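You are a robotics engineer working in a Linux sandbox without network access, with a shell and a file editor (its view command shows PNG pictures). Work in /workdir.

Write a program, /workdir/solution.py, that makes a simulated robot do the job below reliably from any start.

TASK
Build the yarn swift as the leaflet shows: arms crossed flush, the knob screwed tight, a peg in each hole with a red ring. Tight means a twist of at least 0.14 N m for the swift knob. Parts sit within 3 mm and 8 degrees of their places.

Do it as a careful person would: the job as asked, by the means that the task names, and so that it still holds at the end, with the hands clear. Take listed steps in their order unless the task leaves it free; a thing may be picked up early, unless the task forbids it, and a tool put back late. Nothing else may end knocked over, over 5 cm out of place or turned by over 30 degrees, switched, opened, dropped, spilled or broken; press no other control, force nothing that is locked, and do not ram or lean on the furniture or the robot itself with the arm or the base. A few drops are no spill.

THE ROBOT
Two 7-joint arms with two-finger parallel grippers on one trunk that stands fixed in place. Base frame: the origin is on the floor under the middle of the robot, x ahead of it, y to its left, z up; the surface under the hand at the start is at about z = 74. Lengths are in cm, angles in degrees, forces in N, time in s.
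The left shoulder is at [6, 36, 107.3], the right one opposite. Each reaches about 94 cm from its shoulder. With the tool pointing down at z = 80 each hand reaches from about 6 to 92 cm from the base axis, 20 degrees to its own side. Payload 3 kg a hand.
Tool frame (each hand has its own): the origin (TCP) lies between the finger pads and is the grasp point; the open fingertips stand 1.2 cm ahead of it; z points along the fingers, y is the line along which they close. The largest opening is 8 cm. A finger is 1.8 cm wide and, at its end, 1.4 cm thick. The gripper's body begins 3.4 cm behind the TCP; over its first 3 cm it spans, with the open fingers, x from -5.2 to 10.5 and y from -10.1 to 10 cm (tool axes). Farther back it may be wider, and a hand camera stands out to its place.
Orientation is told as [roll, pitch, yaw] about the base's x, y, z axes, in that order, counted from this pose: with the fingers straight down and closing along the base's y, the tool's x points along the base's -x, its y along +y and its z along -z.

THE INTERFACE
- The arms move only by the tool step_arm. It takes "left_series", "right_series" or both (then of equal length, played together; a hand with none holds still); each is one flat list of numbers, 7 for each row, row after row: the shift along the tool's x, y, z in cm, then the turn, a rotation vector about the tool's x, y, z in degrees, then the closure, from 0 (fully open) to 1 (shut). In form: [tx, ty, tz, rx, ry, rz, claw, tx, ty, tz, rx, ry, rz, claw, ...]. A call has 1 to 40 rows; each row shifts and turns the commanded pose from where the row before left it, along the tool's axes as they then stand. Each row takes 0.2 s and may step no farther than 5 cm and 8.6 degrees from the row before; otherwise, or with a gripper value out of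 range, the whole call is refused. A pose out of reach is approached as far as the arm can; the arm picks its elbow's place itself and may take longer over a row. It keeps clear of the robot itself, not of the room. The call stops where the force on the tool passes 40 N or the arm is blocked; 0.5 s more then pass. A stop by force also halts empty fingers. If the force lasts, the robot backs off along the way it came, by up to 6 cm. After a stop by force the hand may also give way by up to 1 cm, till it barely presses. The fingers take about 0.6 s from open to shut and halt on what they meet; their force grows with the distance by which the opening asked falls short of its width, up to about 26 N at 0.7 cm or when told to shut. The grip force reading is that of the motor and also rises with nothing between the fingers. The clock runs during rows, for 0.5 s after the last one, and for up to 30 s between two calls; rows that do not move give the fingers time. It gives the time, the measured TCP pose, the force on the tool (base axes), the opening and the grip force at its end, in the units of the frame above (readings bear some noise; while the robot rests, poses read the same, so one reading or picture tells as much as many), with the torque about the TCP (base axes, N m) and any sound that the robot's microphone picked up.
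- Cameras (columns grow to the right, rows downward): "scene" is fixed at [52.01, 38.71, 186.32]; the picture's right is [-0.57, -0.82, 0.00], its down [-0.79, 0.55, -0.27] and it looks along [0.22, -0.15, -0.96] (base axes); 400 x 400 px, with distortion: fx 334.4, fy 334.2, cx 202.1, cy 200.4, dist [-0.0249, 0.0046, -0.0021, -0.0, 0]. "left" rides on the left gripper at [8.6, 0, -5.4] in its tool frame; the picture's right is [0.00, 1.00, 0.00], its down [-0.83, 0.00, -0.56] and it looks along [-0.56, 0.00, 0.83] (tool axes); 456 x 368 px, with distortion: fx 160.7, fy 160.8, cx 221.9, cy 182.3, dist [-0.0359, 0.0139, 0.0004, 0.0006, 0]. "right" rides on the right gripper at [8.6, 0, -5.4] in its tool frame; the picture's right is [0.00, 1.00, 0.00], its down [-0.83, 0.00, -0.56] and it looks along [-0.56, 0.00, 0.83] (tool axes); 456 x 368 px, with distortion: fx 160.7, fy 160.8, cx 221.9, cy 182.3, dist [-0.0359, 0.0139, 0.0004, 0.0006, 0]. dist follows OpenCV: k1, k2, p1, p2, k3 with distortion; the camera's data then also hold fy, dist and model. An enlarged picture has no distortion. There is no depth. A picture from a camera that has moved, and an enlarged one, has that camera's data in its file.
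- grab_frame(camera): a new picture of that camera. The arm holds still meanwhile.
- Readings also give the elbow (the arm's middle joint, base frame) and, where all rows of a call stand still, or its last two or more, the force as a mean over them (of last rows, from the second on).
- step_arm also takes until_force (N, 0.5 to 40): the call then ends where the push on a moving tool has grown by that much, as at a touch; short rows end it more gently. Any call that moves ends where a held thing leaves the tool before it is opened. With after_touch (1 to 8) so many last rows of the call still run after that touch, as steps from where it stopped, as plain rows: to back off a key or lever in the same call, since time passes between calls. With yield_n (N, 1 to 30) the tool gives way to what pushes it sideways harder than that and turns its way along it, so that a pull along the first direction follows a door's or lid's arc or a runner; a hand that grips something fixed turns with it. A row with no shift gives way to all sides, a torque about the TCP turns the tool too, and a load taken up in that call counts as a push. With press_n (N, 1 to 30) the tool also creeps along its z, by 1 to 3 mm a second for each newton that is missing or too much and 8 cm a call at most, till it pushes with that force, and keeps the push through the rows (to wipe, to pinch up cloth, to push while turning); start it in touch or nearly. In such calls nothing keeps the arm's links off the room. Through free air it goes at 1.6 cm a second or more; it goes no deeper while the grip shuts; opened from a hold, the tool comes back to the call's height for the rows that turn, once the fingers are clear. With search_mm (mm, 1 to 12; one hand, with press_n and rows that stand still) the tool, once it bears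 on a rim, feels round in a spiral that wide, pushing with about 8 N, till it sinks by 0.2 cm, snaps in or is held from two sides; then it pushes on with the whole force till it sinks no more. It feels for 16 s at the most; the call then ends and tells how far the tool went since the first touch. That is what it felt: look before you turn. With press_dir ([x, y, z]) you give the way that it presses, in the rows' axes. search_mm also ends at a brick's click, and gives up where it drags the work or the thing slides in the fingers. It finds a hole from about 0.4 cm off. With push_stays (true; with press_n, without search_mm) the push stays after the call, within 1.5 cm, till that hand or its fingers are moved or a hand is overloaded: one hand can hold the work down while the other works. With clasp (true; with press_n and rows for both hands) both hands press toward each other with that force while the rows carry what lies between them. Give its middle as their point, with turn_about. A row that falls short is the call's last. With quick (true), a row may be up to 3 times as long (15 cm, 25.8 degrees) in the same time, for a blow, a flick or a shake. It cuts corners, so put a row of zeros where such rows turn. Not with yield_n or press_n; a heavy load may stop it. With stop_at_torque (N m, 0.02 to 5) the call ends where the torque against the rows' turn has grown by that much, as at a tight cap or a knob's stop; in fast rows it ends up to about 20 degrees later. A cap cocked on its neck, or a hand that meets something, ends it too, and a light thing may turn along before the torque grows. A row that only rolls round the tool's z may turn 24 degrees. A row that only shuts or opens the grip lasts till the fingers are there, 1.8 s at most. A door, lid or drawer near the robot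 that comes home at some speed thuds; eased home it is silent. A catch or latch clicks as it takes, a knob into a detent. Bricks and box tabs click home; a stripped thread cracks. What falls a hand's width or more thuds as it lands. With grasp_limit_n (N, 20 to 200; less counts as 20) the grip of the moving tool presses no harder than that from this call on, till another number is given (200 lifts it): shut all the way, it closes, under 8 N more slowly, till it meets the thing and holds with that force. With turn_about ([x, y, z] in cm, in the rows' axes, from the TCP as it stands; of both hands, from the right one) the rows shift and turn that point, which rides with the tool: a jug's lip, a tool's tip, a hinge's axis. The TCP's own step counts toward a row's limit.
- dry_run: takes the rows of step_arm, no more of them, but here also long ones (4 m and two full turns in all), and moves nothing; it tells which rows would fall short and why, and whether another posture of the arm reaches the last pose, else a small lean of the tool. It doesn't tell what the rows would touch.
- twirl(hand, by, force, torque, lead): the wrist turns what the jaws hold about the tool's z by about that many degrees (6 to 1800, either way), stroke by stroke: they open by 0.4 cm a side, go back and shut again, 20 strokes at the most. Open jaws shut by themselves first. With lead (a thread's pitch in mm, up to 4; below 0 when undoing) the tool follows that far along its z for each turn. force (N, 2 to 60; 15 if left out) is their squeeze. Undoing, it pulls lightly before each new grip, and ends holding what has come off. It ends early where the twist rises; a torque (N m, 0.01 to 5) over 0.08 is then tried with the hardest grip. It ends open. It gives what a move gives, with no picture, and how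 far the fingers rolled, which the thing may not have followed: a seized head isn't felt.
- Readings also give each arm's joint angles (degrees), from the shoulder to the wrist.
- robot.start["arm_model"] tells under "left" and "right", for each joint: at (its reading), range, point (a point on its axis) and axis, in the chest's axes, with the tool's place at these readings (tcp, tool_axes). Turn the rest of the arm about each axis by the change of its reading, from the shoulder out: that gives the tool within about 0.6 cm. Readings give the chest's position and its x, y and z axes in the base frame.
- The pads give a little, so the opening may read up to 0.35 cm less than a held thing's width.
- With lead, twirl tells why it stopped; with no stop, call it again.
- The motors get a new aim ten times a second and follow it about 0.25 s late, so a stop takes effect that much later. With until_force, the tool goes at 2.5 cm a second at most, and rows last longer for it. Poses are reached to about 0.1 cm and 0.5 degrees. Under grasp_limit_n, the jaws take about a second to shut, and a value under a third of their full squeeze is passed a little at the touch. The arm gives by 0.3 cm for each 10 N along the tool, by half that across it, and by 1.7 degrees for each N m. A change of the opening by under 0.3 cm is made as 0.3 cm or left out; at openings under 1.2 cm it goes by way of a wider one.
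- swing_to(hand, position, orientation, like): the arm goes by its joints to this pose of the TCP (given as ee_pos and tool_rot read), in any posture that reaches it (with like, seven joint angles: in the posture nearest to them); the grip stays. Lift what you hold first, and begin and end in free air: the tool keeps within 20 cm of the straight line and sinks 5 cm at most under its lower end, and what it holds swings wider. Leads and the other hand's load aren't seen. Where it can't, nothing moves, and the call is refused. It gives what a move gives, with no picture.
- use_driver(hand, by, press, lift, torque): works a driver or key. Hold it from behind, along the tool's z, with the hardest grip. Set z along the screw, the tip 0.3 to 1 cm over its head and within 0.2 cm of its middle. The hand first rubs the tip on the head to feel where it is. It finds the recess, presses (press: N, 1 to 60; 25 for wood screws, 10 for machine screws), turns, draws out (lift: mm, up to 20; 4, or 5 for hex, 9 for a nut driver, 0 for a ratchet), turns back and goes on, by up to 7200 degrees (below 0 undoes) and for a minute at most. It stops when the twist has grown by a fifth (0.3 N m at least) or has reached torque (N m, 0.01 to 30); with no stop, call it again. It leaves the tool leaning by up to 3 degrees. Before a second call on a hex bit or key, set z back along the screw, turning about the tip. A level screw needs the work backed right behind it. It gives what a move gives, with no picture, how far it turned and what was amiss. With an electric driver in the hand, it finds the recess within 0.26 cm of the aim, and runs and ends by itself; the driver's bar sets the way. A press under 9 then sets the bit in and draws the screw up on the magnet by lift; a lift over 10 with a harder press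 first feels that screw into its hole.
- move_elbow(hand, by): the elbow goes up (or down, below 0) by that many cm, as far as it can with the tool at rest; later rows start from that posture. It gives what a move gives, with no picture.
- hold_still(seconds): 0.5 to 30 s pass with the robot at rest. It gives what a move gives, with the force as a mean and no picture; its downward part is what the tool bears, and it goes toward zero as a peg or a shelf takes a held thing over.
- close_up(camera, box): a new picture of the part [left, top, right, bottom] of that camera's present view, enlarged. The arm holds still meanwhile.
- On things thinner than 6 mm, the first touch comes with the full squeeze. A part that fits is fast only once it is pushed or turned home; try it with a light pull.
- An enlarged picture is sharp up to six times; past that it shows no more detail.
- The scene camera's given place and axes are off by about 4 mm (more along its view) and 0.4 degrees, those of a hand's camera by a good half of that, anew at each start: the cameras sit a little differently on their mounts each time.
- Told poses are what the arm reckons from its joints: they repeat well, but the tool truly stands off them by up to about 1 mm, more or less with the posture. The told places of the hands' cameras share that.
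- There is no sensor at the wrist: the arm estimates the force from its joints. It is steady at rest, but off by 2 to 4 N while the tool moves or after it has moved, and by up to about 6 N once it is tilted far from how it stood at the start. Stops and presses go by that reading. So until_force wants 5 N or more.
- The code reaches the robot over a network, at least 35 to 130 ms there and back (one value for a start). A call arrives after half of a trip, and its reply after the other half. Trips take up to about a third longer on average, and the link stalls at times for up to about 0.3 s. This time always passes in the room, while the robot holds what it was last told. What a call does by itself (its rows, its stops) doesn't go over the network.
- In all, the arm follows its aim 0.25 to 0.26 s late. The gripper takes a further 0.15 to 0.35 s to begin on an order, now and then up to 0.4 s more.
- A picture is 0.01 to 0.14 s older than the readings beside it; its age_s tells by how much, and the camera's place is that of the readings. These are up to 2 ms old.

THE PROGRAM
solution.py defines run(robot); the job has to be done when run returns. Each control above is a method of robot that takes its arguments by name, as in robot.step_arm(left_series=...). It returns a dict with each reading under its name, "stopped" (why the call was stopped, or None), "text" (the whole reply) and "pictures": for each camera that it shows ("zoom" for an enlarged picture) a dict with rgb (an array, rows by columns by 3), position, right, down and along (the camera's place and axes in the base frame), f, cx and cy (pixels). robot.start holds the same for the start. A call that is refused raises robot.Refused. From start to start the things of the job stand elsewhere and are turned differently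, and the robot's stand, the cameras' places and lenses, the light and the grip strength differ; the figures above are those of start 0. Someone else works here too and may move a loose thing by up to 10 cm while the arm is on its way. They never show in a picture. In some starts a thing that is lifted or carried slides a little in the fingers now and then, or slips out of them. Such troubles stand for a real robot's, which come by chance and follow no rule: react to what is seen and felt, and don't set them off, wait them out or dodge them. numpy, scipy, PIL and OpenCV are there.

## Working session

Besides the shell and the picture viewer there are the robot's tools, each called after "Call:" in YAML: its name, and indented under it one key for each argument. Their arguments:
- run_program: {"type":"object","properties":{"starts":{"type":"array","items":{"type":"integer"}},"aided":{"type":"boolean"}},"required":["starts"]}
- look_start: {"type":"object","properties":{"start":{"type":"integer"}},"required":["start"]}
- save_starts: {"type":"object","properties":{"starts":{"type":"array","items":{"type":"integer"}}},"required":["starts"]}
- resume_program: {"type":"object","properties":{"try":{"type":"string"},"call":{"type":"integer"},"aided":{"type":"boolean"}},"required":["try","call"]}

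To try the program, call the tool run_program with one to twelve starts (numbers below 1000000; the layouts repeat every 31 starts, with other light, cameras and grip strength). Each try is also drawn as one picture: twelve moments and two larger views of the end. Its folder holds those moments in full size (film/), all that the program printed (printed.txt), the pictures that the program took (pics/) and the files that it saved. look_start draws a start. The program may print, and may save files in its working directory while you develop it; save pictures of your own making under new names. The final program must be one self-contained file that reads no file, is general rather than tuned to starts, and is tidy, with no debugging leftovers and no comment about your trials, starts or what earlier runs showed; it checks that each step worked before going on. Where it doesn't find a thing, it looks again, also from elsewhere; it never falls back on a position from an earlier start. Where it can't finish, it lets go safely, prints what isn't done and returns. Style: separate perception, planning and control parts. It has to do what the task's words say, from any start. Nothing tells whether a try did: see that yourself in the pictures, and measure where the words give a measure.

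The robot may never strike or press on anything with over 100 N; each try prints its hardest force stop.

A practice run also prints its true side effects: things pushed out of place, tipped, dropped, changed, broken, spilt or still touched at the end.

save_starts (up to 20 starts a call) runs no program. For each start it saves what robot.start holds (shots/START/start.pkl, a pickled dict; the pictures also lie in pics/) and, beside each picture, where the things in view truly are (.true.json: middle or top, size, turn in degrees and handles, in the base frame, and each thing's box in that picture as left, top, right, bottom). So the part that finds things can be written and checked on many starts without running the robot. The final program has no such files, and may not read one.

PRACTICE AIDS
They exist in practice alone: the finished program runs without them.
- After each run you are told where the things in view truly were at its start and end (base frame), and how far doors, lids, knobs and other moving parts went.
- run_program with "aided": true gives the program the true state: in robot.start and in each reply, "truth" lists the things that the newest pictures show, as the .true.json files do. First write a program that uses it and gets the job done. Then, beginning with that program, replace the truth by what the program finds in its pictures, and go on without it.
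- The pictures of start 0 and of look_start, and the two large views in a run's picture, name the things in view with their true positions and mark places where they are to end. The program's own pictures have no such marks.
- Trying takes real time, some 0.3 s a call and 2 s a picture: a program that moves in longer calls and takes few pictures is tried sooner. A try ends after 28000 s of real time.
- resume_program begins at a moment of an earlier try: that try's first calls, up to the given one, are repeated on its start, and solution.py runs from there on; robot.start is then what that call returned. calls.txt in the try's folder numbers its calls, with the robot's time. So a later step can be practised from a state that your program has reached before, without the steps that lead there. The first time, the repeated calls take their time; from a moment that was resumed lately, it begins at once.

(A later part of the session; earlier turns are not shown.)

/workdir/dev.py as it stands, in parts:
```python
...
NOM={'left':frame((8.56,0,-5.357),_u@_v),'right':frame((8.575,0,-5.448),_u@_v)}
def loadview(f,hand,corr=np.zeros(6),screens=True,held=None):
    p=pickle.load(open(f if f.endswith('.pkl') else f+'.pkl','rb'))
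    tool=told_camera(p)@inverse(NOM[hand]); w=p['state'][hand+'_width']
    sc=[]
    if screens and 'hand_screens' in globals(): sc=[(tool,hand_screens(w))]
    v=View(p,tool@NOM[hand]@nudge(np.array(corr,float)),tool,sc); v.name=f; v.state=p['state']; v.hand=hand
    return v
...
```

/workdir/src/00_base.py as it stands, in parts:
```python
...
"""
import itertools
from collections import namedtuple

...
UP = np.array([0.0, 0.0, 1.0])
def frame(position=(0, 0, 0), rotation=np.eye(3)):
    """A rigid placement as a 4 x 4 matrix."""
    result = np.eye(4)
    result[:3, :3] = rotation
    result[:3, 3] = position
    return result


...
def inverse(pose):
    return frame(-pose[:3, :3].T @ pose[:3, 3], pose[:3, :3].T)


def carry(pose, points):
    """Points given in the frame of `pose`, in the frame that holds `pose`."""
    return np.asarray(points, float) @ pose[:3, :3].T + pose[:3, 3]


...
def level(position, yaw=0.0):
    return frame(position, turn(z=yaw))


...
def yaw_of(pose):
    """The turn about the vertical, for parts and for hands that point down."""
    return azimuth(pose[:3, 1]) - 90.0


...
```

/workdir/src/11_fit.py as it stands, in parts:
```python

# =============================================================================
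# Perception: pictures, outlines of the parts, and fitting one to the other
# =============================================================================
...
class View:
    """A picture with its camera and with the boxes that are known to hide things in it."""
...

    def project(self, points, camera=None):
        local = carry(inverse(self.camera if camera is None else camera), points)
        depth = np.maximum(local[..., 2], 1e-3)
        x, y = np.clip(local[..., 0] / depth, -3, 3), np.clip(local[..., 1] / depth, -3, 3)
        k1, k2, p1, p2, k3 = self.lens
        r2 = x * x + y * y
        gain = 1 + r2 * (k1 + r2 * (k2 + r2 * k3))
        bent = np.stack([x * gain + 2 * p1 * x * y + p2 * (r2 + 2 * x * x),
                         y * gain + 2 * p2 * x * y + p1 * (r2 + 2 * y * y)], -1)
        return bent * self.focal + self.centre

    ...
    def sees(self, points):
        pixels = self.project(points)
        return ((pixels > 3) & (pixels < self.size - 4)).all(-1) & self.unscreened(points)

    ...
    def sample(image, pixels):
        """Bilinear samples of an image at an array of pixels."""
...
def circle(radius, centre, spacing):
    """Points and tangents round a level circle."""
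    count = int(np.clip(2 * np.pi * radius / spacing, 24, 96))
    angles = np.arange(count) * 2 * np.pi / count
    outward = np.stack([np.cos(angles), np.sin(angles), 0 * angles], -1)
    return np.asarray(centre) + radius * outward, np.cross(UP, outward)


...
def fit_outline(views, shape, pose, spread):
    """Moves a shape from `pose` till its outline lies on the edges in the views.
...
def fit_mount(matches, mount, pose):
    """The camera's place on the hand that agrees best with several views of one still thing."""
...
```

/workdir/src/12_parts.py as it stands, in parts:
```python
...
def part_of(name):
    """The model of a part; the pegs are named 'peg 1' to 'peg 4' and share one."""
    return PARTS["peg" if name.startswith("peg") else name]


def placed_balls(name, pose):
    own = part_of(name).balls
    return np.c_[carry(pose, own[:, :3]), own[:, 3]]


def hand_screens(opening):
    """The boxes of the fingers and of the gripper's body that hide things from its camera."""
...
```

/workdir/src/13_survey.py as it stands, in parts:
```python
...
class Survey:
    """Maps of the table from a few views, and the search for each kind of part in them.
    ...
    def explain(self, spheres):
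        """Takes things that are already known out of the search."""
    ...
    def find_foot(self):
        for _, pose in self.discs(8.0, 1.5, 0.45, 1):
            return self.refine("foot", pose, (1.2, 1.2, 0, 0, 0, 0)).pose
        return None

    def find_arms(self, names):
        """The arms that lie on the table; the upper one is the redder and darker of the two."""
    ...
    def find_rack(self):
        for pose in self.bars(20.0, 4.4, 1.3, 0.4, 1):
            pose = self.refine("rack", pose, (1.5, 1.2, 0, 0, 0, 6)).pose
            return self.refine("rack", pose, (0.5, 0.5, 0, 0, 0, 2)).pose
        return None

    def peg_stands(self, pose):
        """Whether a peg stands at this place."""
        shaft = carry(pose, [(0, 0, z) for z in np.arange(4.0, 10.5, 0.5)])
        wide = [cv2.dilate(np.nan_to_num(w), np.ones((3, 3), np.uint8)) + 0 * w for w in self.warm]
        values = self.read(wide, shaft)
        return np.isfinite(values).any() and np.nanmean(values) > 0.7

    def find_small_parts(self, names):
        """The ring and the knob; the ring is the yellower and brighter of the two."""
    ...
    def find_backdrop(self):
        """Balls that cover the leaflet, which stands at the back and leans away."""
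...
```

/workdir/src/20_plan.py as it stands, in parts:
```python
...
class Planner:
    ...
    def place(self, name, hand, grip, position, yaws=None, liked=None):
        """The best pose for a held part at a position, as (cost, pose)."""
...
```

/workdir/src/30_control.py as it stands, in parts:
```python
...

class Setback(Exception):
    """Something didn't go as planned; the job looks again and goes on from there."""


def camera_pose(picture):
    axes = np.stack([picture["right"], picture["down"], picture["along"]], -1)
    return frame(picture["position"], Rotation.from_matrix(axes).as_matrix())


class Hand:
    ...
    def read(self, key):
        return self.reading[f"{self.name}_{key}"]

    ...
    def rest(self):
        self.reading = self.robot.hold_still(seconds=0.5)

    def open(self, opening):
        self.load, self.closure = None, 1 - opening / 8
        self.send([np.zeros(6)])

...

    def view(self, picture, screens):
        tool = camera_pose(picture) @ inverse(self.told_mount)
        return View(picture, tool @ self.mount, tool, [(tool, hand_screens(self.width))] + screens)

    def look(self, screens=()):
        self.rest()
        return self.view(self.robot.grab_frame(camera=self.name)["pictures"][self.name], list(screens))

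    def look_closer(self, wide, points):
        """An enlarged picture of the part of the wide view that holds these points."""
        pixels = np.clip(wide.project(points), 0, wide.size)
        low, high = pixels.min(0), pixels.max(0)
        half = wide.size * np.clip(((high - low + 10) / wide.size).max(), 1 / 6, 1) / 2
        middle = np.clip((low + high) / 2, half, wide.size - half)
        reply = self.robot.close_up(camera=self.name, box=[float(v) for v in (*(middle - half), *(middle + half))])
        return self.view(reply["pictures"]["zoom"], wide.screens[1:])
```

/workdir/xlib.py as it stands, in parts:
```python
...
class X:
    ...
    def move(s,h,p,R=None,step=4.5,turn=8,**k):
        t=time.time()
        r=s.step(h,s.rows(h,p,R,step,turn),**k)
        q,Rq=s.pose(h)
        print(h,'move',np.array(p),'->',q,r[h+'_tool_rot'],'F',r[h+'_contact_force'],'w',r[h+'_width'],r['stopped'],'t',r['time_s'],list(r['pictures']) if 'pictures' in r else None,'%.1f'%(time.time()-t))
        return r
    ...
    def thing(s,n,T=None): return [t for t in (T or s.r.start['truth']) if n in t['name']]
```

```bash
cd /workdir && cat e3.py e4.py e5.py | head -150; head -60 runs/010_start3/printed.txt | cut -c1-220; cat runs/011_start3/printed.txt | cut -c1-420 | tail -40
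```

```text
def run(robot):
    x=X(robot); x.claw['left']=1-3/8; x.claw['right']=1-5/8
    def tr(peg=False):
        x.frame('scene','s'); print([(t['name'][:8],t['centre'],t['yaw'],t['tilt']) for t in x.truth if ('peg' in t['name'])==peg])
    T=lambda n:x.thing(n,x.truth)[0]
    tr()
    foot=np.array(T('foot')['centre']);lo=T('lower');up=T('upper');knob=np.array(T('knob')['centre'])
    h='left'
    x.grip(h,6)
    c=lo['centre'];R=ori(lo['yaw'])
    x.move(h,[c[0],c[1],85],R)
    p=x.frame(h,'a0'); x.zoom(h,p,c,5,'a1')
    x.move(h,[c[0],c[1],75.4],R,step=1)
    x.grip(h,0)
    x.move(h,[c[0],c[1],88],R)
    R=ori(-45)
    x.move(h,[foot[0],foot[1],88],R)
    x.move(h,[foot[0],foot[1],84.5],R,step=1)
    x.move(h,[foot[0],foot[1],84.5],R,step=1)
    p=x.frame(h,'a2'); x.zoom(h,p,[foot[0],foot[1],83],4,'a3'); tr()
    x.move(h,[foot[0],foot[1],79],R,step=0.5,until_force=6)
    x.grip(h,6)
    x.move(h,[foot[0],foot[1],90],R); tr()
    p=x.frame(h,'a4'); x.zoom(h,p,[foot[0],foot[1],81],4,'a5')
    c=up['centre'];R=ori(up['yaw']+180)
    x.move(h,[c[0],c[1],90],R)
    x.move(h,[c[0],c[1],76.35],R,step=1)
    x.grip(h,0)
    x.move(h,[c[0],c[1],88],R)
    R=ori(T('lower')['yaw']+90)
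    x.move(h,[foot[0],foot[1],88],R)
    x.move(h,[foot[0],foot[1],85.5],R,step=1)
    x.move(h,[foot[0],foot[1],85.5],R,step=1)
    p=x.frame(h,'a6'); x.zoom(h,p,[foot[0],foot[1],84],4,'a7'); tr()
    x.move(h,[foot[0],foot[1],81],R,step=0.5,until_force=6); tr()
    x.grip(h,5)
    x.move(h,[foot[0],foot[1],90],R); tr()
    p=x.frame(h,'a8'); x.zoom(h,p,[foot[0],foot[1],81],4,'a9')
    x.move(h,[55,38,100],ori(0))
    h='right'
    x.move(h,[knob[0],knob[1],92],ori(0))
    x.move(h,[knob[0],knob[1],76.0],ori(0),step=1.5)
    x.grip(h,0)
    x.move(h,[knob[0],knob[1],92],ori(0))
    x.move(h,[foot[0],foot[1],92],ori(0))
    x.move(h,[foot[0],foot[1],85.5],ori(0),step=1)
    x.move(h,[foot[0],foot[1],85.5],ori(0),step=1)
    p=x.frame(h,'a10'); x.zoom(h,p,[foot[0],foot[1],84],4,'a11'); tr()
    x.move(h,[foot[0],foot[1],82],ori(0),step=0.3,until_force=6); tr()
def run(robot):
    x=X(robot); x.claw['left']=1-5/8; x.claw['right']=1
    def tr(peg=False):
        x.frame('scene','s'); print([(t['name'][:8],t['centre'],t['yaw'],t['tilt']) for t in x.truth if ('peg' in t['name'])==peg and 'leaf' not in t['name']])
    def show(r): print([l for l in r['text'].split('\n') if not l.startswith(('left','chest','right_elb'))])
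    T=lambda n:x.thing(n,x.truth)[0]
    h='right'
    x.move(h,[66.0,10.1,85],ori(0))
    for i in range(3):
        r=x.step(h,[0,0,0,0,0,0,1]); print(r['right_ee_pos'],r['right_tool_rot'])
    for i in range(4):
        r=x.step(h,[-0.04,0.02,0,0,0,0,1]); print(r['right_ee_pos'],r['right_tool_rot'])
    tr()
    r=x.step(h,[0,0,0.3,0,0,0,1]*8,until_force=6); show(r); tr()
    p=x.frame(h,'a0'); x.zoom(h,p,[66,10,83],4,'a1')
    for i in range(3):
        t=time.time()
        r=robot.twirl(hand=h,by=1440,force=15,torque=0.2,lead=1.25); x.last=r; show(r); print(time.time()-t); tr()
        p=x.frame(h,'b%d'%i); x.zoom(h,p,[66,10,83],4,'c%d'%i)
def run(robot):
    x=X(robot); x.claw['left']=1-5/8; x.claw['right']=1-5.1/8
    def tr(peg=False):
        x.frame('scene','s'); print([(t['name'][:8],t['centre'],t['yaw'],t['tilt']) for t in x.truth if ('peg' in t['name'])==peg and 'leaf' not in t['name']])
    def show(r): print(r['right_ee_pos'],r['right_tool_rot'],r['right_contact_force'],r['right_wrist_torque'],r['right_width'],[l for l in r['text'].split('\n') if not l.startswith(('left','chest','right'))])
    h='right'
    x.move(h,[66.1,10.2,83.2],ori(60))
    x.grip(h,0)
    for i in range(4):
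        r=x.step(h,[0,0,0.008,0,0,20,1]*3,stop_at_torque=0.08); show(r)
        if r['stopped']: break
    tr()
    x.grip(h,5)
    x.move(h,[66.1,10.2,83.2],ori(60))
    for i in range(3):
        r=x.step(h,[0,0,0,0,0,4,x.claw[h]]); show(r)
    x.grip(h,0)
    for i in range(12):
        r=x.step(h,[0,0,0,0,0,4,1]*2); show(r)
    tr()
    r=x.step(h,[0,0,0,0,0,0,1]*5,press_n=12); show(r)
    for i in range(12):
        r=x.step(h,[0,0,0,0,0,4,1],press_n=12); show(r)
        if i%4==3: tr()
F 0
right grip 5 4.96 0.0 [1.6, -0.3, -0.3] None
right move [66.2 10.1 83.2] -> [66.28 10.2  83.14] [0.1, -0.3, 20.3] F [0.3, -0.8, -0.1] w 4.96 None t 420.1 [] 1.6
open [66.16, 10.08, 83.16] [-0.2, 0.3, 20.0] [-0.4, 0.1, -0.1] [0.12, -0.11, 0.07] 4.96 ['time_s: 420.8']
right grip 0 3.29 35.6 [-0.1, -0.1, 0.1] None
shut [66.17, 10.1, 83.16] [-0.2, 0.3, 20.0] [-0.2, -0.1, 0.0] [0.08, -0.07, 0.07] 3.29 ['time_s: 423.3']
turned [66.16, 10.04, 83.15] [-0.1, 0.0, -20.0] [0.5, -0.4, 0.5] [0.09, 0.12, 0.29] 3.29 ['time_s: 425.9']
still [66.16, 10.04, 83.15] [-0.1, 0.0, -20.0] [0.5, -0.3, 0.4] [0.09, 0.12, 0.28] 3.29 ['time_s: 427.0']
   foot -26.0 knob 22.0 [66.2, 10.0, 82.5] rel 48.0 arm -95.0
let go [66.17, 10.04, 83.16] [-0.1, 0.0, -20.0] [0.7, -0.5, 0.3] [0.08, 0.1, 0.21] 4.98 ['time_s: 428.2']
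still [66.16, 10.04, 83.15] [-0.1, 0.0, -20.0] [0.8, -0.5, 0.4] [0.09, 0.1, 0.21] 4.98 ['time_s: 429.3']
   foot -26.0 knob 22.0 [66.2, 10.0, 82.5] rel 48.0 arm -95.0
F 4
right grip 5 4.98 0.1 [0.6, -0.4, 0.5] None
right move [66.2 10.1 83.2] -> [66.26 10.1  83.21] [-0.2, 0.2, 19.8] F [-0.3, -1.3, -0.9] w 4.98 None t 432.1 [] 0.8
open [66.21, 10.14, 83.26] [0.4, -0.1, 20.3] [0.1, -1.3, -1.1] [0.06, 0.15, 0.05] 4.98 ['time_s: 432.9']
right grip 0 3.31 35.9 [-0.3, -1.4, -1.2] None
shut [66.17, 10.12, 83.28] [0.2, -0.1, 20.3] [-0.3, -1.4, -1.2] [0.1, 0.09, 0.01] 3.31 ['time_s: 435.6']
press [66.18, 10.12, 83.28] [0.2, -0.1, 20.2] [-1.2, -2.3, 4.2] [0.06, 0.13, 0.0] 3.31 ['time_s: 437.2']
turned [66.17, 10.21, 83.27] [0.1, -0.2, -19.4] [1.3, -0.5, 4.5] [0.3, 0.2, 0.3] 3.25 ['time_s: 439.8']
still [66.17, 10.2, 83.27] [0.0, -0.2, -19.5] [2.0, -0.8, 4.0] [0.24, 0.22, 0.29] 3.25 ['time_s: 440.9']
   foot -46.0 knob -7.0 [66.1, 10.2, 82.5] rel 39.0 arm -114.0
let go [66.14, 10.08, 83.04] [0.2, 0.0, -19.9] [0.2, -1.0, 0.3] [0.24, 0.08, 0.1] 4.96 ['time_s: 442.2']
still [66.14, 10.09, 83.05] [0.2, 0.0, -19.9] [0.0, -1.0, -0.1] [0.23, 0.07, 0.11] 4.96 ['time_s: 443.3']
   foot -46.0 knob -7.0 [66.1, 10.2, 82.5] rel 39.0 arm -114.0
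F 8
right grip 5 4.96 0.0 [0.0, -1.1, -0.1] None
right move [66.2 10.1 83.2] -> [66.18 10.1  83.21] [0.2, 0.0, 20.3] F [1.2, -1.3, -0.5] w 4.96 None t 445.7 [] 0.7
open [66.25, 10.07, 83.18] [-0.2, -0.2, 19.7] [0.5, -0.6, 0.7] [0.1, 0.23, 0.03] 4.96 ['time_s: 446.5']
right grip 0 3.31 36.3 [0.4, 0.1, 1.3] None
shut [66.23, 10.15, 83.17] [-0.2, -0.2, 19.7] [0.1, 0.3, 1.0] [0.01, 0.17, 0.09] 3.31 ['time_s: 448.8']
press [66.23, 10.15, 83.17] [-0.2, -0.2, 19.6] [-2.3, -1.8, 8.3] [0.01, 0.25, 0.04] 3.31 ['time_s: 450.4']
turned [66.29, 10.11, 83.04] [0.2, -0.5, -19.7] [0.7, -2.8, 7.8] [0.33, 0.26, 0.49] 3.29 ['time_s: 453.0']
still [66.29, 10.12, 83.04] [0.1, -0.5, -19.8] [0.8, -2.9, 7.6] [0.3, 0.27, 0.45] 3.27 ['time_s: 454.0']
   foot -69.0 knob -31.0 [66.2, 10.1, 82.5] rel 38.0 arm -137.0
let go [66.23, 10.1, 82.58] [0.0, 0.0, -20.3] [0.7, -1.3, -0.5] [0.14, 0.05, 0.13] 4.96 ['time_s: 455.3']
still [66.22, 10.11, 82.58] [0.0, 0.0, -20.3] [0.8, -1.2, -0.6] [0.13, 0.06, 0.12] 4.96 ['time_s: 456.4']
   foot -69.0 knob -31.0 [66.2, 10.1, 82.5] rel 38.0 arm -137.0
F 12
right grip 5 4.96 0.1 [0.8, -1.3, -0.6] None
right move [66.2 10.1 83.2] -> [66.22 10.14 83.16] [-0.3, -0.2, 20.2] F [-0.9, -0.8, -0.6] w 4.96 None t 459.1 [] 0.7
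open [66.17, 10.1, 83.21] [-0.1, 0.3, 19.6] [0.0, -1.4, -1.3] [0.17, 0.07, 0.21] 4.96 ['time_s: 459.8']
right grip 0 3.29 36.0 [0.6, -1.5, -1.2] None
shut [66.16, 10.11, 83.18] [-0.1, 0.3, 19.6] [0.8, -1.6, -1.4] [0.19, 0.21, 0.2] 3.29 ['time_s: 462.6']
press [66.17, 10.12, 83.17] [0.0, 0.1, 19.6] [-4.2, -5.1, 11.2] [0.21, 0.23, 0.17] 3.29 ['time_s: 464.2']
turned [66.28, 10.21, 82.83] [0.4, 0.0, -19.4] [-1.0, -1.6, 11.4] [0.31, -0.09, 0.61] 3.34 ['time_s: 466.8']
still [66.28, 10.21, 82.83] [0.4, 0.0, -19.6] [-1.2, -1.3, 11.5] [0.29, -0.08, 0.51] 3.34 ['time_s: 467.9']
   foot -88.0 knob -50.0 [66.2, 10.2, 82.5] rel 38.0 arm -155.0
let go [66.17, 10.07, 82.24] [0.0, -0.2, -20.0] [-0.5, -1.6, 4.4] [0.2, 0.08, 0.13] 5.04 ['time_s: 469.1']
still [66.17, 10.07, 82.24] [0.0, -0.2, -20.1] [-0.6, -1.6, 4.1] [0.2, 0.08, 0.1] 5.04 ['time_s: 470.2']
   foot -88.0 knob -50.0 [66.2, 10.2, 82.5] rel 38.0 arm -155.0
F 16
right grip 5 5.04 0.1 [-0.5, -1.5, 4.1] None
right move [66.2 10.1 83.2] -> [66.22 10.16 83.07] [0.3, 0.3, 20.1] F [-0.5, 0.1, -0.9] w 5.04 None t 472.9 [] 1.8
open [66.23, 10.07, 83.17] [0.1, -0.2, 19.9] [0.5, -0.1, -1.0] [0.13, 0.17, 0.15] 5.04 ['time_s: 473.7']
right grip 0 3.29 35.8 [-0.5, 0.8, -1.1] None
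shut [66.21, 10.04, 83.19] [0.0, -0.1, 20.0] [-0.6, 0.5, -1.1] [0.17, -0.04, 0.1] 3.29 ['time_s: 476.4']
press [66.28, 10.09, 83.05] [0.0, -0.4, 20.2] [-6.1, -3.5, 15.3] [0.09, 0.02, 0.27] 3.29 ['time_s: 478.0']
turned [66.5, 10.01, 82.86] [0.0, -0.3, -19.6] [4.1, -2.0, 15.2] [0.02, 0.15, 0.45] 3.31 ['time_s: 480.6']
still [66.5, 10.01, 82.86] [0.1, -0.4, -19.8] [3.8, -2.3, 15.3] [0.07, 0.15, 0.4] 3.3 ['time_s: 481.7']
right move [66.2 10.1 95. ] -> [66.16 10.13 94.97] [-0.1, -0.1, -0.1] F [0.2, -1.8, 0.0] w 4.96 None t 457.8 [] 0.7
right move [66.2 10.1 95. ] -> [66.19 10.1  95.  ] [-0.1, -0.1, -0.1] F [-0.8, -1.5, -0.5] w 4.96 None t 458.6 [] 0.4
right move [ 66 -21  95] -> [ 66.08 -21.01  95.07] [-0.1, -0.1, -0.1] F [-0.4, -1.5, 0.1] w 4.96 None t 461.3 [] 1.4
    [('swift fo', [66.2, 10.1, 78.2], -69.0, 0), ('lower sw', [66.2, 10.2, 80.0], -137.0, 0), ('upper sw', [66.2, 10.1, 80.0], 134.0, 0), ('skein pe', [81.0, -11.0, 79.9], -90.0, 0), ('skein pe', [81.0, -16.0, 79.9], -90.0, 0), ('skein pe', [81.0, -21.0, 79.9], -90.0, 0), ('skein pe', [81.0, -26.0, 79.9], -90.0, 0), ('swift kn', [66.2, 10.1, 82.5], -31.0, 0)]
right move [ 68 -21  90] -> [ 68.03 -21.03  89.94] [0.3, 0.1, 0.4] F [0.1, -0.8, 1.1] w 4.96 None t 463.1 [] 0.9
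right grip 3.2 3.17 0.0 [0.2, -0.7, 1.0] None
right move [ 81 -26  90] -> [ 81.01 -25.88  90.01] [-0.2, 0.0, 0.0] F [-0.1, -0.9, -0.9] w 3.17 None t 466.6 [] 1.1
right move [ 81 -26  88] -> [ 80.92 -26.11  87.95] [-0.2, 0.0, 0.0] F [-0.3, -1.2, -1.4] w 3.17 None t 468.2 [] 0.8
right move [ 81.  -26.   82.6] -> [ 81.03 -25.92  82.67] [0.3, 0.0, 0.0] F [-0.4, -1.1, -0.3] w 3.17 None t 470.1 [] 0.9
right grip 0 1.3 35.8 [-0.4, -1.1, -0.5] None
right move [ 81.  -26.   83.2] -> [ 81.03 -25.98  83.16] [-0.1, 0.0, 0.0] F [0.0, 0.4, -1.7] w 1.3 None t 472.3 [] 0.7
right move [ 81. -26.  84.] -> [ 80.98 -26.13  84.06] [0.0, 0.0, -0.1] F [0.2, -0.4, -1.7] w 1.3 None t 473.1 [] 0.7
right move [ 81.  -26.   84.8] -> [ 80.97 -25.91  84.79] [0.0, 0.1, 0.0] F [0.0, -0.5, -2.1] w 1.3 None t 473.9 [] 0.6
right move [ 81 -26  95] -> [ 80.96 -26.08  94.93] [0.0, 0.2, -0.1] F [-0.5, -1.9, -1.3] w 1.3 None t 475.0 [] 0.9
    [('swift fo', [66.2, 10.1, 78.2], -69.0, 0), ('lower sw', [66.2, 10.2, 80.0], -137.0, 0), ('upper sw', [66.2, 10.1, 80.0], 134.0, 0), ('skein pe', [81.0, -11.0, 79.9], -90.0, 0), ('skein pe', [81.0, -16.0, 79.9], -90.0, 0), ('skein pe', [81.0, -21.0, 79.9], -90.0, 0), ('skein pe', [80.9, -26.1, 92.2], -90.0, 0), ('swift kn', [66.2, 10.1, 82.5], -31.0, 0)]
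right move [57.06  1.68 95.  ] -> [57.05  1.65 94.92] [0.0, -0.2, -0.2] F [0.7, -2.0, -0.2] w 1.3 None t 477.8 [] 1.8
right move [57.06  1.68 90.5 ] -> [57.11  1.75 90.49] [0.1, -0.1, 0.4] F [-0.4, -1.9, 0.6] w 1.3 None t 479.0 [] 0.9
right move [57.06  1.68 87.  ] -> [57.12  1.64 88.21] [0.0, -0.1, -0.1] F [0.8, -1.9, 3.1] w 1.3 stopped in row 11 (right hand): the force on the tool changed by as much as was asked; the commanded pose now lies on the row's line, as far along as the tool got t 481.9 [] 2.5
    [('swift fo', [66.2, 10.1, 78.2], -69.0, 0), ('lower sw', [66.2, 10.1, 80.1], -136.0, 5), ('upper sw', [66.2, 10.2, 80.1], 134.0, 5), ('skein pe', [81.0, -11.0, 79.9], -90.0, 0), ('skein pe', [81.0, -16.0, 79.9], -90.0, 0), ('skein pe', [81.0, -21.0, 79.9], -90.0, 0), ('skein pe', [57.1, 1.6, 85.5], -90.0, 0), ('swift kn', [66.2, 10.1, 82.5], -31.0, 0)]
right grip 3.2 3.19 0.1 [1.3, -1.7, 0.7] None
right move [57.06  1.68 96.  ] -> [57.    1.71 96.06] [0.1, -0.1, -0.1] F [0.0, -0.6, -0.8] w 3.19 None t 484.4 [] 1.1
    [('swift fo', [66.2, 10.1, 78.2], -69.0, 0), ('lower sw', [66.2, 10.2, 80.0], -137.0, 0), ('upper sw', [66.2, 10.2, 80.0], 134.0, 0), ('skein pe', [81.0, -11.0, 79.9], -90.0, 0), ('skein pe', [81.0, -16.0, 79.9], -90.0, 0), ('skein pe', [81.0, -21.0, 79.9], -90.0, 0), ('skein pe', [62.0, 1.6, 79.9], 138.0, 116), ('swift kn', [66.2, 10.1, 82.5], -31.0, 0)]
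right move [ 81 -21  90] -> [ 81.03 -20.96  89.92] [-0.1, 0.4, 0.1] F [-1.3, -0.1, 0.2] w 3.19 None t 486.7 [] 1.3
right move [ 81 -21  88] -> [ 81.03 -21.05  88.02] [-0.1, -0.2, 0.0] F [0.4, -1.1, 0.1] w 3.19 None t 487.5 [] 0.4
right move [ 81.  -21.   82.6] -> [ 81.   -21.04  82.63] [-0.1, -0.2, 0.0] F [-0.2, 0.0, -0.5] w 3.19 None t 489.5 [] 0.8
right grip 0 1.3 36.2 [0.1, -0.1, -0.6] None
right move [ 81.  -21.   83.2] -> [ 81.   -20.91  83.16] [-0.1, 0.3, 0.0] F [-1.2, -0.7, -2.6] w 1.3 None t 491.4 [] 0.6
right move [ 81. -21.  84.] -> [ 81.   -21.03  83.96] [0.4, -0.2, 0.0] F [-0.4, -1.5, -1.3] w 1.3 None t 492.2 [] 0.6
right move [ 81.  -21.   84.8] -> [ 81.   -21.07  84.86] [-0.1, -0.2, 0.0] F [-0.3, -1.4, -2.3] w 1.3 None t 493.0 [] 0.6
right move [ 81 -21  95] -> [ 80.98 -20.9   95.02] [0.0, 0.3, 0.0] F [0.4, -0.2, -0.8] w 1.3 None t 494.1 [] 0.9
    [('swift fo', [66.2, 10.1, 78.2], -69.0, 0), ('lower sw', [66.2, 10.2, 80.0], -137.0, 0), ('upper sw', [66.2, 10.2, 80.0], 134.0, 0), ('skein pe', [81.0, -11.0, 79.9], -90.0, 0), ('skein pe', [81.0, -16.0, 79.9], -90.0, 0), ('skein pe', [81.0, -20.9, 92.3], -90.0, 1), ('skein pe', [74.0, -12.2, 74.8], -38.0, 90), ('swift kn', [66.2, 10.1, 82.5], -31.0, 0)]
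right move [74.88  1.21 95.  ] -> [74.92  1.14 94.95] [0.1, 0.2, 0.0] F [0.7, 0.1, -0.3] w 1.3 None t 497.2 [] 2.1
right move [74.88  1.21 90.5 ] -> [74.87  1.2  90.54] [-0.3, -0.2, 0.0] F [0.1, -0.6, -0.1] w 1.3 None t 498.4 [] 0.9
right move [74.88  1.21 87.  ] -> [74.9   1.19 88.27] [0.1, -0.2, 0.0] F [0.2, -0.6, 1.3] w 1.3 stopped in row 11 (right hand): the force on the tool changed by as much as was asked; the commanded pose now lies on the row's line, as far along as the tool got t 501.3 [] 3.1
    [('swift fo', [66.2, 10.1, 78.2], -69.0, 0), ('lower sw', [66.2, 10.2, 80.0], -136.0, 0), ('upper sw', [66.2, 10.2, 80.1], 134.0, 4), ('skein pe', [81.0, -11.0, 79.9], -90.0, 0), ('skein pe', [81.0, -16.0, 79.9], -90.0, 0), ('skein pe', [74.9, 1.2, 85.5], -90.0, 0), ('skein pe', [74.0, -12.2, 74.8], -38.0, 90), ('swift kn', [66.2, 10.1, 82.5], -31.0, 0)]
right grip 3.2 3.19 0.0 [0.3, -1.5, 0.3] None
right move [74.88  1.21 96.  ] -> [74.98  1.25 95.97] [0.0, 0.2, 0.0] F [0.5, -0.5, 0.5] w 3.19 None t 503.9 [] 1.3
    [('swift fo', [66.2, 10.1, 78.2], -69.0, 0), ('lower sw', [66.2, 10.2, 80.0], -137.0, 0), ('upper sw', [66.2, 10.2, 80.0], 133.0, 0), ('skein pe', [81.0, -11.0, 79.9], -90.0, 0), ('skein pe', [81.0, -16.0, 79.9], -90.0, 0), ('skein pe', [72.0, 4.4, 81.8], -142.0, 89), ('skein pe', [74.0, -12.2, 74.8], -38.0, 90), ('swift kn', [66.2, 10.1, 82.5], -31.0, 0)]
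```

```bash
cd /workdir && cat runs/008_start3/printed.txt | cut -c1-330 | tail -50; cat t8.py t9.py
```

```text
right move [66.1 10.2 83.2] -> [66.16 10.15 83.29] [0.0, 0.1, 60.2] F [0.0, -0.8, -0.7] w 5.12 None t 234.8 [] 1.8
right grip 0 3.3 35.8 [0.1, -0.4, -0.5] None
[66.15, 10.16, 83.29] [0.0, 0.1, 56.6] [0.8, 0.7, -0.2] [-0.02, 0.13, 0.16] 3.3 ['time_s: 237.4', 'stopped in row 2 (right hand): the torque grew by the amount asked; the commanded pose is now the measured one']
[('swift fo', [66.1, 10.1, 78.2], 24.0, 0), ('lower sw', [66.2, 10.1, 80.0], -48.0, 0), ('upper sw', [66.2, 10.1, 80.0], -138.0, 0), ('swift kn', [66.1, 10.1, 82.6], 52.0, 0)]
right grip 5 4.99 0.1 [1.0, -0.1, -0.6] None
right move [66.1 10.2 83.2] -> [66.15 10.18 83.17] [0.0, 0.1, 59.9] F [1.3, -1.4, -0.2] w 4.99 None t 239.4 [] 0.4
[66.15, 10.14, 83.26] [0.0, 0.1, 56.0] [1.1, -1.1, 0.3] [0.07, 0.22, 0.13] 4.99 ['time_s: 240.2']
[66.14, 10.25, 83.23] [0.0, 0.1, 51.8] [0.5, -0.9, 1.0] [0.11, 0.14, 0.13] 4.99 ['time_s: 241.0']
[66.1, 10.23, 83.19] [0.1, 0.1, 47.7] [0.4, -1.0, -0.4] [0.18, 0.14, 0.1] 4.99 ['time_s: 241.8']
right grip 0 3.31 35.8 [0.3, -0.8, -0.4] None
[66.1, 10.19, 83.2] [0.1, 0.1, 39.9] [-0.5, -1.3, -1.0] [0.21, -0.07, 0.03] 3.31 ['time_s: 244.4']
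[66.09, 10.19, 83.19] [0.1, 0.1, 31.7] [-0.3, -0.4, 0.0] [0.1, 0.15, 0.09] 3.31 ['time_s: 245.4']
[66.09, 10.19, 83.19] [0.1, 0.1, 23.8] [0.6, -0.8, -0.6] [0.07, 0.14, 0.0] 3.31 ['time_s: 246.4']
[66.09, 10.2, 83.19] [0.1, 0.1, 15.8] [0.2, -0.4, 0.0] [-0.01, 0.09, 0.06] 3.31 ['time_s: 247.5']
[66.09, 10.2, 83.18] [0.1, 0.1, 7.8] [-0.6, -0.2, -0.6] [0.14, 0.09, 0.11] 3.31 ['time_s: 248.5']
[66.09, 10.21, 83.18] [0.2, 0.1, -0.2] [1.2, -0.4, -1.1] [0.03, 0.27, 0.03] 3.31 ['time_s: 249.4']
[66.09, 10.21, 83.18] [0.2, 0.2, -8.2] [0.8, -1.6, -0.2] [0.18, 0.1, 0.15] 3.31 ['time_s: 250.4']
[66.09, 10.22, 83.17] [0.2, 0.2, -16.2] [-0.2, -1.2, -1.1] [0.08, -0.04, 0.17] 3.31 ['time_s: 251.4']
[66.09, 10.22, 83.17] [0.2, 0.2, -23.9] [0.2, -1.7, -0.2] [0.26, 0.08, 0.03] 3.31 ['time_s: 252.4']
[66.09, 10.23, 83.17] [0.2, 0.2, -32.0] [1.0, -1.1, -0.4] [0.11, 0.07, 0.22] 3.31 ['time_s: 253.4']
[66.09, 10.23, 83.16] [0.2, 0.2, -40.0] [1.7, -1.1, -0.3] [0.17, 0.37, 0.02] 3.31 ['time_s: 254.4']
[66.09, 10.21, 83.19] [0.1, 0.2, -48.0] [1.0, -1.6, -0.5] [0.18, 0.04, 0.03] 3.31 ['time_s: 255.3']
[('swift fo', [66.1, 10.2, 78.2], 24.0, 0), ('lower sw', [66.1, 10.2, 80.0], -48.0, 0), ('upper sw', [66.2, 10.1, 80.0], -138.0, 0), ('swift kn', [66.1, 10.2, 82.6], -44.0, 0)]
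[66.1, 10.22, 83.19] [0.2, 0.2, -48.0] [-4.1, -5.4, 11.3] [0.09, 0.17, 0.01] 3.31 ['time_s: 257.0']
[66.11, 10.22, 83.19] [0.2, 0.2, -52.1] [-2.8, -2.8, 10.7] [-0.02, 0.35, 0.06] 3.3 ['time_s: 257.8']
[66.11, 10.22, 83.18] [0.3, 0.2, -56.1] [-4.7, -2.8, 11.7] [0.0, 0.07, -0.03] 3.31 ['time_s: 258.6']
[66.12, 10.23, 83.17] [0.2, 0.0, -60.0] [-5.3, -5.4, 12.2] [0.13, 0.14, 0.19] 3.3 ['time_s: 259.4']
[66.12, 10.23, 83.17] [0.2, 0.2, -64.3] [-4.3, -3.6, 12.6] [0.12, 0.15, 0.12] 3.3 ['time_s: 260.1']
[('swift fo', [66.1, 10.2, 78.2], 24.0, 0), ('lower sw', [66.2, 10.2, 80.0], -48.0, 0), ('upper sw', [66.2, 10.2, 80.0], -138.0, 0), ('swift kn', [66.1, 10.2, 82.6], -60.0, 0)]
[66.13, 10.24, 83.16] [0.2, -0.1, -68.2] [-4.2, -3.8, 11.3] [0.08, 0.24, 0.06] 3.3 ['time_s: 261.1']
[66.14, 10.23, 83.15] [0.1, 0.2, -72.0] [-3.0, -2.5, 10.9] [0.02, 0.3, 0.09] 3.3 ['time_s: 261.8']
[66.14, 10.23, 83.15] [0.2, 0.3, -76.1] [-3.3, -2.3, 11.6] [0.05, 0.24, 0.11] 3.3 ['time_s: 262.6']
[66.15, 10.25, 83.1] [0.2, 0.2, -80.0] [-3.6, -3.1, 11.8] [0.12, 0.38, 0.18] 3.3 ['time_s: 263.4']
[('swift fo', [66.1, 10.2, 78.2], 24.0, 0), ('lower sw', [66.2, 10.2, 80.0], -48.0, 0), ('upper sw', [66.2, 10.2, 80.0], -138.0, 0), ('swift kn', [66.1, 10.2, 82.6], -75.0, 0)]
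[66.16, 10.25, 83.09] [0.1, 0.4, -83.9] [-4.2, -3.6, 11.4] [0.17, 0.17, 0.17] 3.3 ['time_s: 264.3']
[66.16, 10.25, 83.08] [0.3, 0.4, -87.9] [-1.3, -2.2, 10.4] [0.13, 0.2, 0.09] 3.3 ['time_s: 265.1']
[66.17, 10.27, 83.05] [-0.1, 0.2, -92.2] [-4.4, -4.8, 12.5] [0.24, 0.03, 0.14] 3.3 ['time_s: 265.9']
[66.16, 10.28, 83.02] [0.3, 0.1, -96.0] [-0.8, -3.3, 12.2] [0.24, 0.14, -0.01] 3.29 ['time_s: 266.7']
[('swift fo', [66.2, 10.2, 78.2], 24.0, 0), ('lower sw', [66.2, 10.2, 80.0], -48.0, 0), ('upper sw', [66.2, 10.2, 80.0], -138.0, 0), ('swift kn', [66.2, 10.2, 82.6], -89.0, 0)]
exec(open('t3.py').read().split("g=lambda")[0])
F=sorted(glob.glob('runs/015_start3/right_peg*_z[12].pkl'))+sorted(glob.glob('runs/015_start3/right_peg*_full.pkl'))
run(F,'right',lambda p:block(p['L'],p['W'],p['H']),dict(L=10,W=2.0,H=2,x=81,y=-18.5),lambda p,v:level((p['x'],p['y'],74),90),[],iters=(20,12,8,5,3,2,1.5))
from dev import *
C=pickle.load(open('cal3.pkl','rb')); cor=[C['lc%d'%i] for i in range(6)]
ims=[]
for n in ('z0','z90','z-85'):
    v=loadview('runs/017_start3/'+n,'left',cor); s=v.state
    T=frame(s['right_ee_pos'],turn(*s['right_tool_rot'])@TOOL_DOWN)
    # orthographic re-projection on planes through the tool
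    planes={'z0':[('y',0)],'z90':[('x',3.2),('x',9)],'z-85':[('x',-4.5)]}[n]
    for ax,o in planes:
        a,z=np.meshgrid(np.arange(-13,13,.05),np.arange(-26,3,.05))
        P=np.dstack([a,a*0+o,z]) if ax=='y' else np.dstack([a*0+o,a,z])
        im=v.sample(v.rgb,v.project(carry(T,P))).astype(np.uint8)[:,:,::-1].copy()
        for k in range(-12,13,2): cv2.line(im,(int((k+13)*20),0),(int((k+13)*20),600),(0,200,0) if k else (0,0,255),1); cv2.putText(im,str(k),(int((k+13)*20),12),0,.35,(255,0,0))
        for k in range(-26,3,2): cv2.line(im,(0,int((k+26)*20)),(600,int((k+26)*20)),(0,200,0) if k else (0,0,255),1); cv2.putText(im,str(k),(0,int((k+26)*20)),0,.35,(255,0,0))
        cv2.putText(im,'%s %s=%s'%(n,ax,o),(200,570),0,.5,(255,0,0)); ims.append(im)
sheet(ims,4,'/tmp/m1.png',470)
```

```bash
cd /workdir && cat > t10.py <<'E'
from dev import *
import time
C=pickle.load(open('cal3.pkl','rb'))
for hand,key in (('left','lc'),('right','rc')):
    F=sorted(glob.glob('runs/015_start3/%s_foot*_full.pkl'%hand))
    mount=NOM[hand]; pose=level((76.6,20.9,74)); t=time.time()
    V=[[loadview(f,hand),loadview(f.replace('_full','_z0'),hand)] for f in F]
    for spread in ((0.9,0.9,0.4,1,1,0),(0.15,0.15,0.15,.3,.3,0)):
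        for vs in V:
            for v in vs: v.camera=v.tool@mount
        M=[fit_outline(vs,PARTS['foot'].shape,pose,spread) for vs in V]
        mount,pose,res=fit_mount(M,mount,pose)
        d=inverse(NOM[hand])@mount
        print(hand,[round(m.support,2) for m in M],d[:3,3],Rotation.from_matrix(d[:3,:3]).as_rotvec(degrees=True),pose[:3,3],res,time.time()-t)
    print('  ref',np.array([C[key+'%d'%i] for i in range(6)]))
E
python3 t10.py
```

```text
left [0.94, 0.98, 0.97, 0.97, 0.98, 0.98, 0.98] [-0.094  0.254  0.188] [-0.256 -0.014 -0.15 ] [76.586 20.819 74.   ] 0.2724501503426582 0.9162485599517822
left [0.95, 0.98, 0.97, 0.97, 0.97, 0.98, 0.98] [-0.108  0.255  0.188] [-0.255  0.04  -0.227] [76.586 20.819 74.   ] 0.27204813203806644 1.6928119659423828
  ref [-0.045  0.257  0.142 -0.256 -0.208  0.113]
right [0.85, 0.82, 0.85, 0.84] [-0.028 -0.153  0.167] [-0.124  0.033  0.074] [76.619 20.976 74.   ] 0.29936543141384236 0.5083534717559814
right [0.85, 0.82, 0.85, 0.84] [-0.027 -0.16   0.164] [-0.144  0.017  0.098] [76.629 20.975 74.   ] 0.292421023412208 0.9197590351104736
  ref [-0.025 -0.123  0.113 -0.076 -0.079  0.201]
```

```bash
cd /workdir && python3 - <<'E'
import re
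def sub(f,a,b,n=1):
    s=open(f).read(); assert a in s,(f,a); open(f,'w').write(s.replace(a,b,n))
sub('src/00_base.py','import itertools\n','import copy\nimport itertools\n')
sub('src/00_base.py','''# =============================================================================
# Geometry''','''
class Setback(Exception):
    """Something didn't go as planned; the job looks again and goes on from there."""


# =============================================================================
# Geometry''')
sub('src/30_control.py','''class Setback(Exception):
    """Something didn't go as planned; the job looks again and goes on from there."""


''','')
sub('src/11_fit.py','''    def project(self, points, camera=None):''','''    def behind(self, screens):
        """The same view, with further things that hide part of it."""
        view = copy.copy(self)
        view.screens = self.screens + list(screens)
        return view

    def project(self, points, camera=None):''')
sub('src/30_control.py','''    def view(self, picture, screens):
        tool = camera_pose(picture) @ inverse(self.told_mount)
        return View(picture, tool @ self.mount, tool, [(tool, hand_screens(self.width))] + screens)

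    def look(self, screens=()):
        self.rest()
        return self.view(self.robot.grab_frame(camera=self.name)["pictures"][self.name], list(screens))
''','''    def view(self, picture):
        tool = camera_pose(picture) @ inverse(self.told_mount)
        return View(picture, tool @ self.mount, tool, [(tool, hand_screens(self.width))])

    def look(self):
        self.rest()
        return self.view(self.robot.grab_frame(camera=self.name)["pictures"][self.name])
''')
sub('src/30_control.py','self.view(reply["pictures"]["zoom"], wide.screens[1:])','self.view(reply["pictures"]["zoom"])')
E
cat > src/14_observer.py <<'E'


# =============================================================================
# Perception: keeping the world up to date
# =============================================================================

PEGS = tuple(f"peg {number}" for number in (1, 2, 3, 4))

# The regions of a part, in its own frame, of which enlarged pictures are taken.
FOCUS = {"foot": [box(2.4, 2.4, 3.0, SPINDLE_TOP)], "ring": [box(1.5, 1.5, 0, 1)], "knob": [box(1.7, 1.7, 0, 2.6)],
         "lower arm": [box(2.8, 1.7, 0, 2)], "upper arm": [box(2.8, 1.7, 0, 2)], "rack": [box(10, 2.2, 0, 2)],
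         "peg": [box(0.9, 0.9, 0, 3.2), box(0.9, 0.9, 7.5, PEG_LENGTH)]}


def corners(region, margin):
    low, high = np.array(region, float)
    return np.array(list(itertools.product(*zip(low - margin, high + margin))))


class Observer:
    """Measures where the things are in the pictures of the hands' cameras."""

    def __init__(self, world):
        self.world = world

    def screens(self, hand, name):
        """Everything that may hide a part from this hand's camera."""
        screens = self.world.screens([name])
        if hand.load not in (None, name):
            screens.append((hand.load_pose, part_of(hand.load).boxes))
        return screens

    def fit(self, hand, wide, name, pose, spread, focus=None):
        """A part's pose from the wide view and from enlarged pictures; None if it isn't there."""
        shape, screens = part_of(name).shape, self.screens(hand, name)
        if max(spread[:3]) > 0.9:
            pose = fit_outline([wide.behind(screens)], shape, pose, spread).pose
            spread = 0.5 * np.array(spread)
        views = [wide] + [hand.look_closer(wide, carry(pose, corners(region, max(spread[:3]))))
                          for region in focus or FOCUS[kind_of(name)]]
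        match = fit_outline([view.behind(screens) for view in views], shape, pose, spread)
        return match.pose if match.support > 0.6 and match.count > 40 else None

    def locate(self, hand, wide, name, spread, focus=None):
        """Measures a part that stands near where it was last seen."""
        pose = self.fit(hand, wide, name, self.world.poses[name], spread, focus)
        if pose is None:
            self.world.forget(name)
            raise Setback(f"the {name} isn't where it was last seen")
        self.world.move(name, pose)
        return pose

    def measure_load(self, hand, wide):
        """Measures how the part sits in the fingers."""
        for spread in ((0.4, 0.15, 0.4, 1, 3, 1), (1.5, 0.15, 1.5, 1, 15, 1)):
            spread = spread[:5] + (spread[5] * (hand.load in ARMS),)
            pose = self.fit(hand, wide, hand.load, hand.load_pose, spread)
            if pose is not None:
                hand.held = inverse(wide.tool) @ pose
                return
        raise Setback(f"the {hand.load} can't be made out in the fingers")

    def vanished(self, view):
        """The things in whose place this view shows the bare table."""
        bare = (Survey.tint(view)[..., 0] < 0.06).astype(np.uint8)
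        depth = cv2.distanceTransform(cv2.medianBlur(bare, 3), cv2.DIST_L2, 3)
        names = []
        for name, pose in self.world.poses.items():
            centres = placed_balls(name, pose)[:, :3]
            distances = np.linalg.norm(centres - view.eye, axis=-1)
            misses = view.sample(depth, view.project(centres)) * distances / view.focal[0]
            if name not in self.world.mounted and (view.sees(centres) & (distances < 50) & (misses > 1)).mean() > 0.1:
                names.append(name)
        return names

    def watch(self, wide):
        """Raises a setback if something has left its place."""
        names = self.vanished(wide)
        for name in names:
            self.world.forget(name)
        if names:
            raise Setback("moved: " + ", ".join(names))

    def calibrate(self, hand, name, sightings):
        """Finds the camera's true place on the hand from pairs of views of one thing."""
        pose, mount, screens = self.world.poses[name], hand.mount, self.screens(hand, name)
        for reach in (0.9, 0.15):
            spread = (reach, reach, 0.1 + reach / 3, 0.3 + reach, 0.3 + reach, reach * (name == "rack"))
            for view in itertools.chain(*sightings):
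                view.camera = view.tool @ mount
            matches = [fit_outline([view.behind(screens) for view in pair], part_of(name).shape, pose, spread)
                       for pair in sightings]
            matches = [match for match in matches if match.support > 0.6]
            if len(matches) < len(sightings) - 1:
                self.world.forget(name)
                raise Setback(f"the {name} isn't where it was last seen")
            mount, pose, miss = fit_mount(matches, mount, pose)
        if miss > 0.6:
            raise Setback(f"the views of the {name} don't agree")
        hand.mount, hand.calibrated = mount, True
        self.world.move(name, pose)

    def read_rings(self, wide, name):
        """Notes how far from its middle an arm has the holes with red rings."""
        pose, logs = self.world.poses[name], np.log(wide.rgb + 6)
        redness = logs[..., 0] - logs[..., 1:].max(-1)
        scores = []
        for radius in HOLE_RADII:
            points = carry(pose, np.vstack([circle(0.84, (x, 0, ARM_HEIGHT), 0.2)[0] for x in (-radius, radius)]))
            points = points[wide.sees(points)]
            scores.append(np.median(wide.sample(redness, wide.project(points))) if len(points) > 8 else -np.inf)
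        if np.isfinite(scores).all():
            self.world.red[name] = HOLE_RADII[int(np.argmax(scores))]

    def take_stock(self, views, hands):
        """Finds in these views whatever isn't known; returns the names of what is still missing."""
        world, survey = self.world, Survey(views)
        held = [hand.load for hand in hands if hand.load]

        def missing(*names):
            return [name for name in names if name not in world.poses and name not in held]

        def note(found):
            for name, pose in found.items():
                if pose is not None:
                    world.move(name, pose)
                    survey.explain(placed_balls(name, pose))

        if not world.inset.any():
            world.inset = CELL * cv2.distanceTransform(survey.top, cv2.DIST_L2, 5)
            world.backdrop = survey.find_backdrop()
        for name in itertools.chain(*map(self.vanished, views)):
            world.forget(name)
        if missing("foot"):
            note({"foot": survey.find_foot()})
        note(dict(world.poses))
        for hand in hands:
            if hand.load:
                survey.explain(placed_balls(hand.load, hand.load_pose))
        if missing(*ARMS):
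            note(survey.find_arms(missing(*ARMS)))
        if missing("rack"):
            note({"rack": survey.find_rack()})
        if "rack" in world.poses:
            places = [world.poses["rack"] @ frame((x, 0, 0.5)) for x in RACK_HOLES]
            places = [pose for pose in places if not world.peg_at(pose[:3, 3]) and survey.peg_stands(pose)]
            note(dict(zip(missing(*PEGS), places)))
        if missing("ring", "knob"):
            note(survey.find_small_parts(missing("ring", "knob")))
        return missing("foot", "rack", *SEAT, *PEGS)

    def read_cross(self, hand, wide):
        """Finds how the arms on the spindle stand, after they may have turned."""
        world, tint = self.world, Survey.tint(wide)
        arms = [name for name in ARMS if name in world.mounted]
        along = np.r_[np.arange(-17, -8, 0.5), np.arange(8.5, 17.5, 0.5)]
        stations = [(x, y, SEAT["lower arm"] + 1.6) for x in along for y in (-1.2, 0, 1.2)]

        def tints(yaw, points):
            return wide.sample(tint, wide.project(carry(level(world.axis, yaw), points)))

        def cover(yaw):
            return sum(np.mean(tints(yaw + 90 * k, stations)[:, 0] > 0.14) for k in range(len(arms)))

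        def shade(yaw):
            red, _, bright = np.nanmedian(tints(yaw, [(x, 0, 7.0) for x in (-6, -5, -4, 4, 5, 6)]), 0)
            return red - bright

        yaw = max(np.arange(0, 180 / len(arms)), key=cover)
        if len(arms) == 2:
            yaw = min((yaw, yaw + 90), key=shade)
        for k, name in enumerate(arms):
            world.poses[name] = level(world.axis + SEAT[name] * UP, yaw + 90 * k)
        for name in [name for name in world.mounted if name in PEGS]:
            world.forget(name)
        self.locate(hand, wide, "foot", (1.2, 1.2, 0.2, 0, 0, 0))
        pose = self.locate(hand, wide, arms[-1], (0.3, 0.3, 0.2, 0, 0, 5), [box(9, 1.7, 0, 2)])
        world.turn_cross(yaw_of(pose) - 90 * (len(arms) - 1))

    def read_pegs(self, hand, wide):
        """Finds which of the red holes have a peg."""
        world = self.world
        for hole in world.red_holes():
            name = next((name for name in PEGS if name not in world.poses and name != hand.load), None)
            pose = name and self.fit(hand, wide, name, level(hole.position), (0.4, 0.4, 0.3, 2, 2, 0),
                                     [box(0.9, 0.9, TENON, PEG_LENGTH)])
            if pose is not None:
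                world.mount(name, pose)
E
```

```text
(no output)
```

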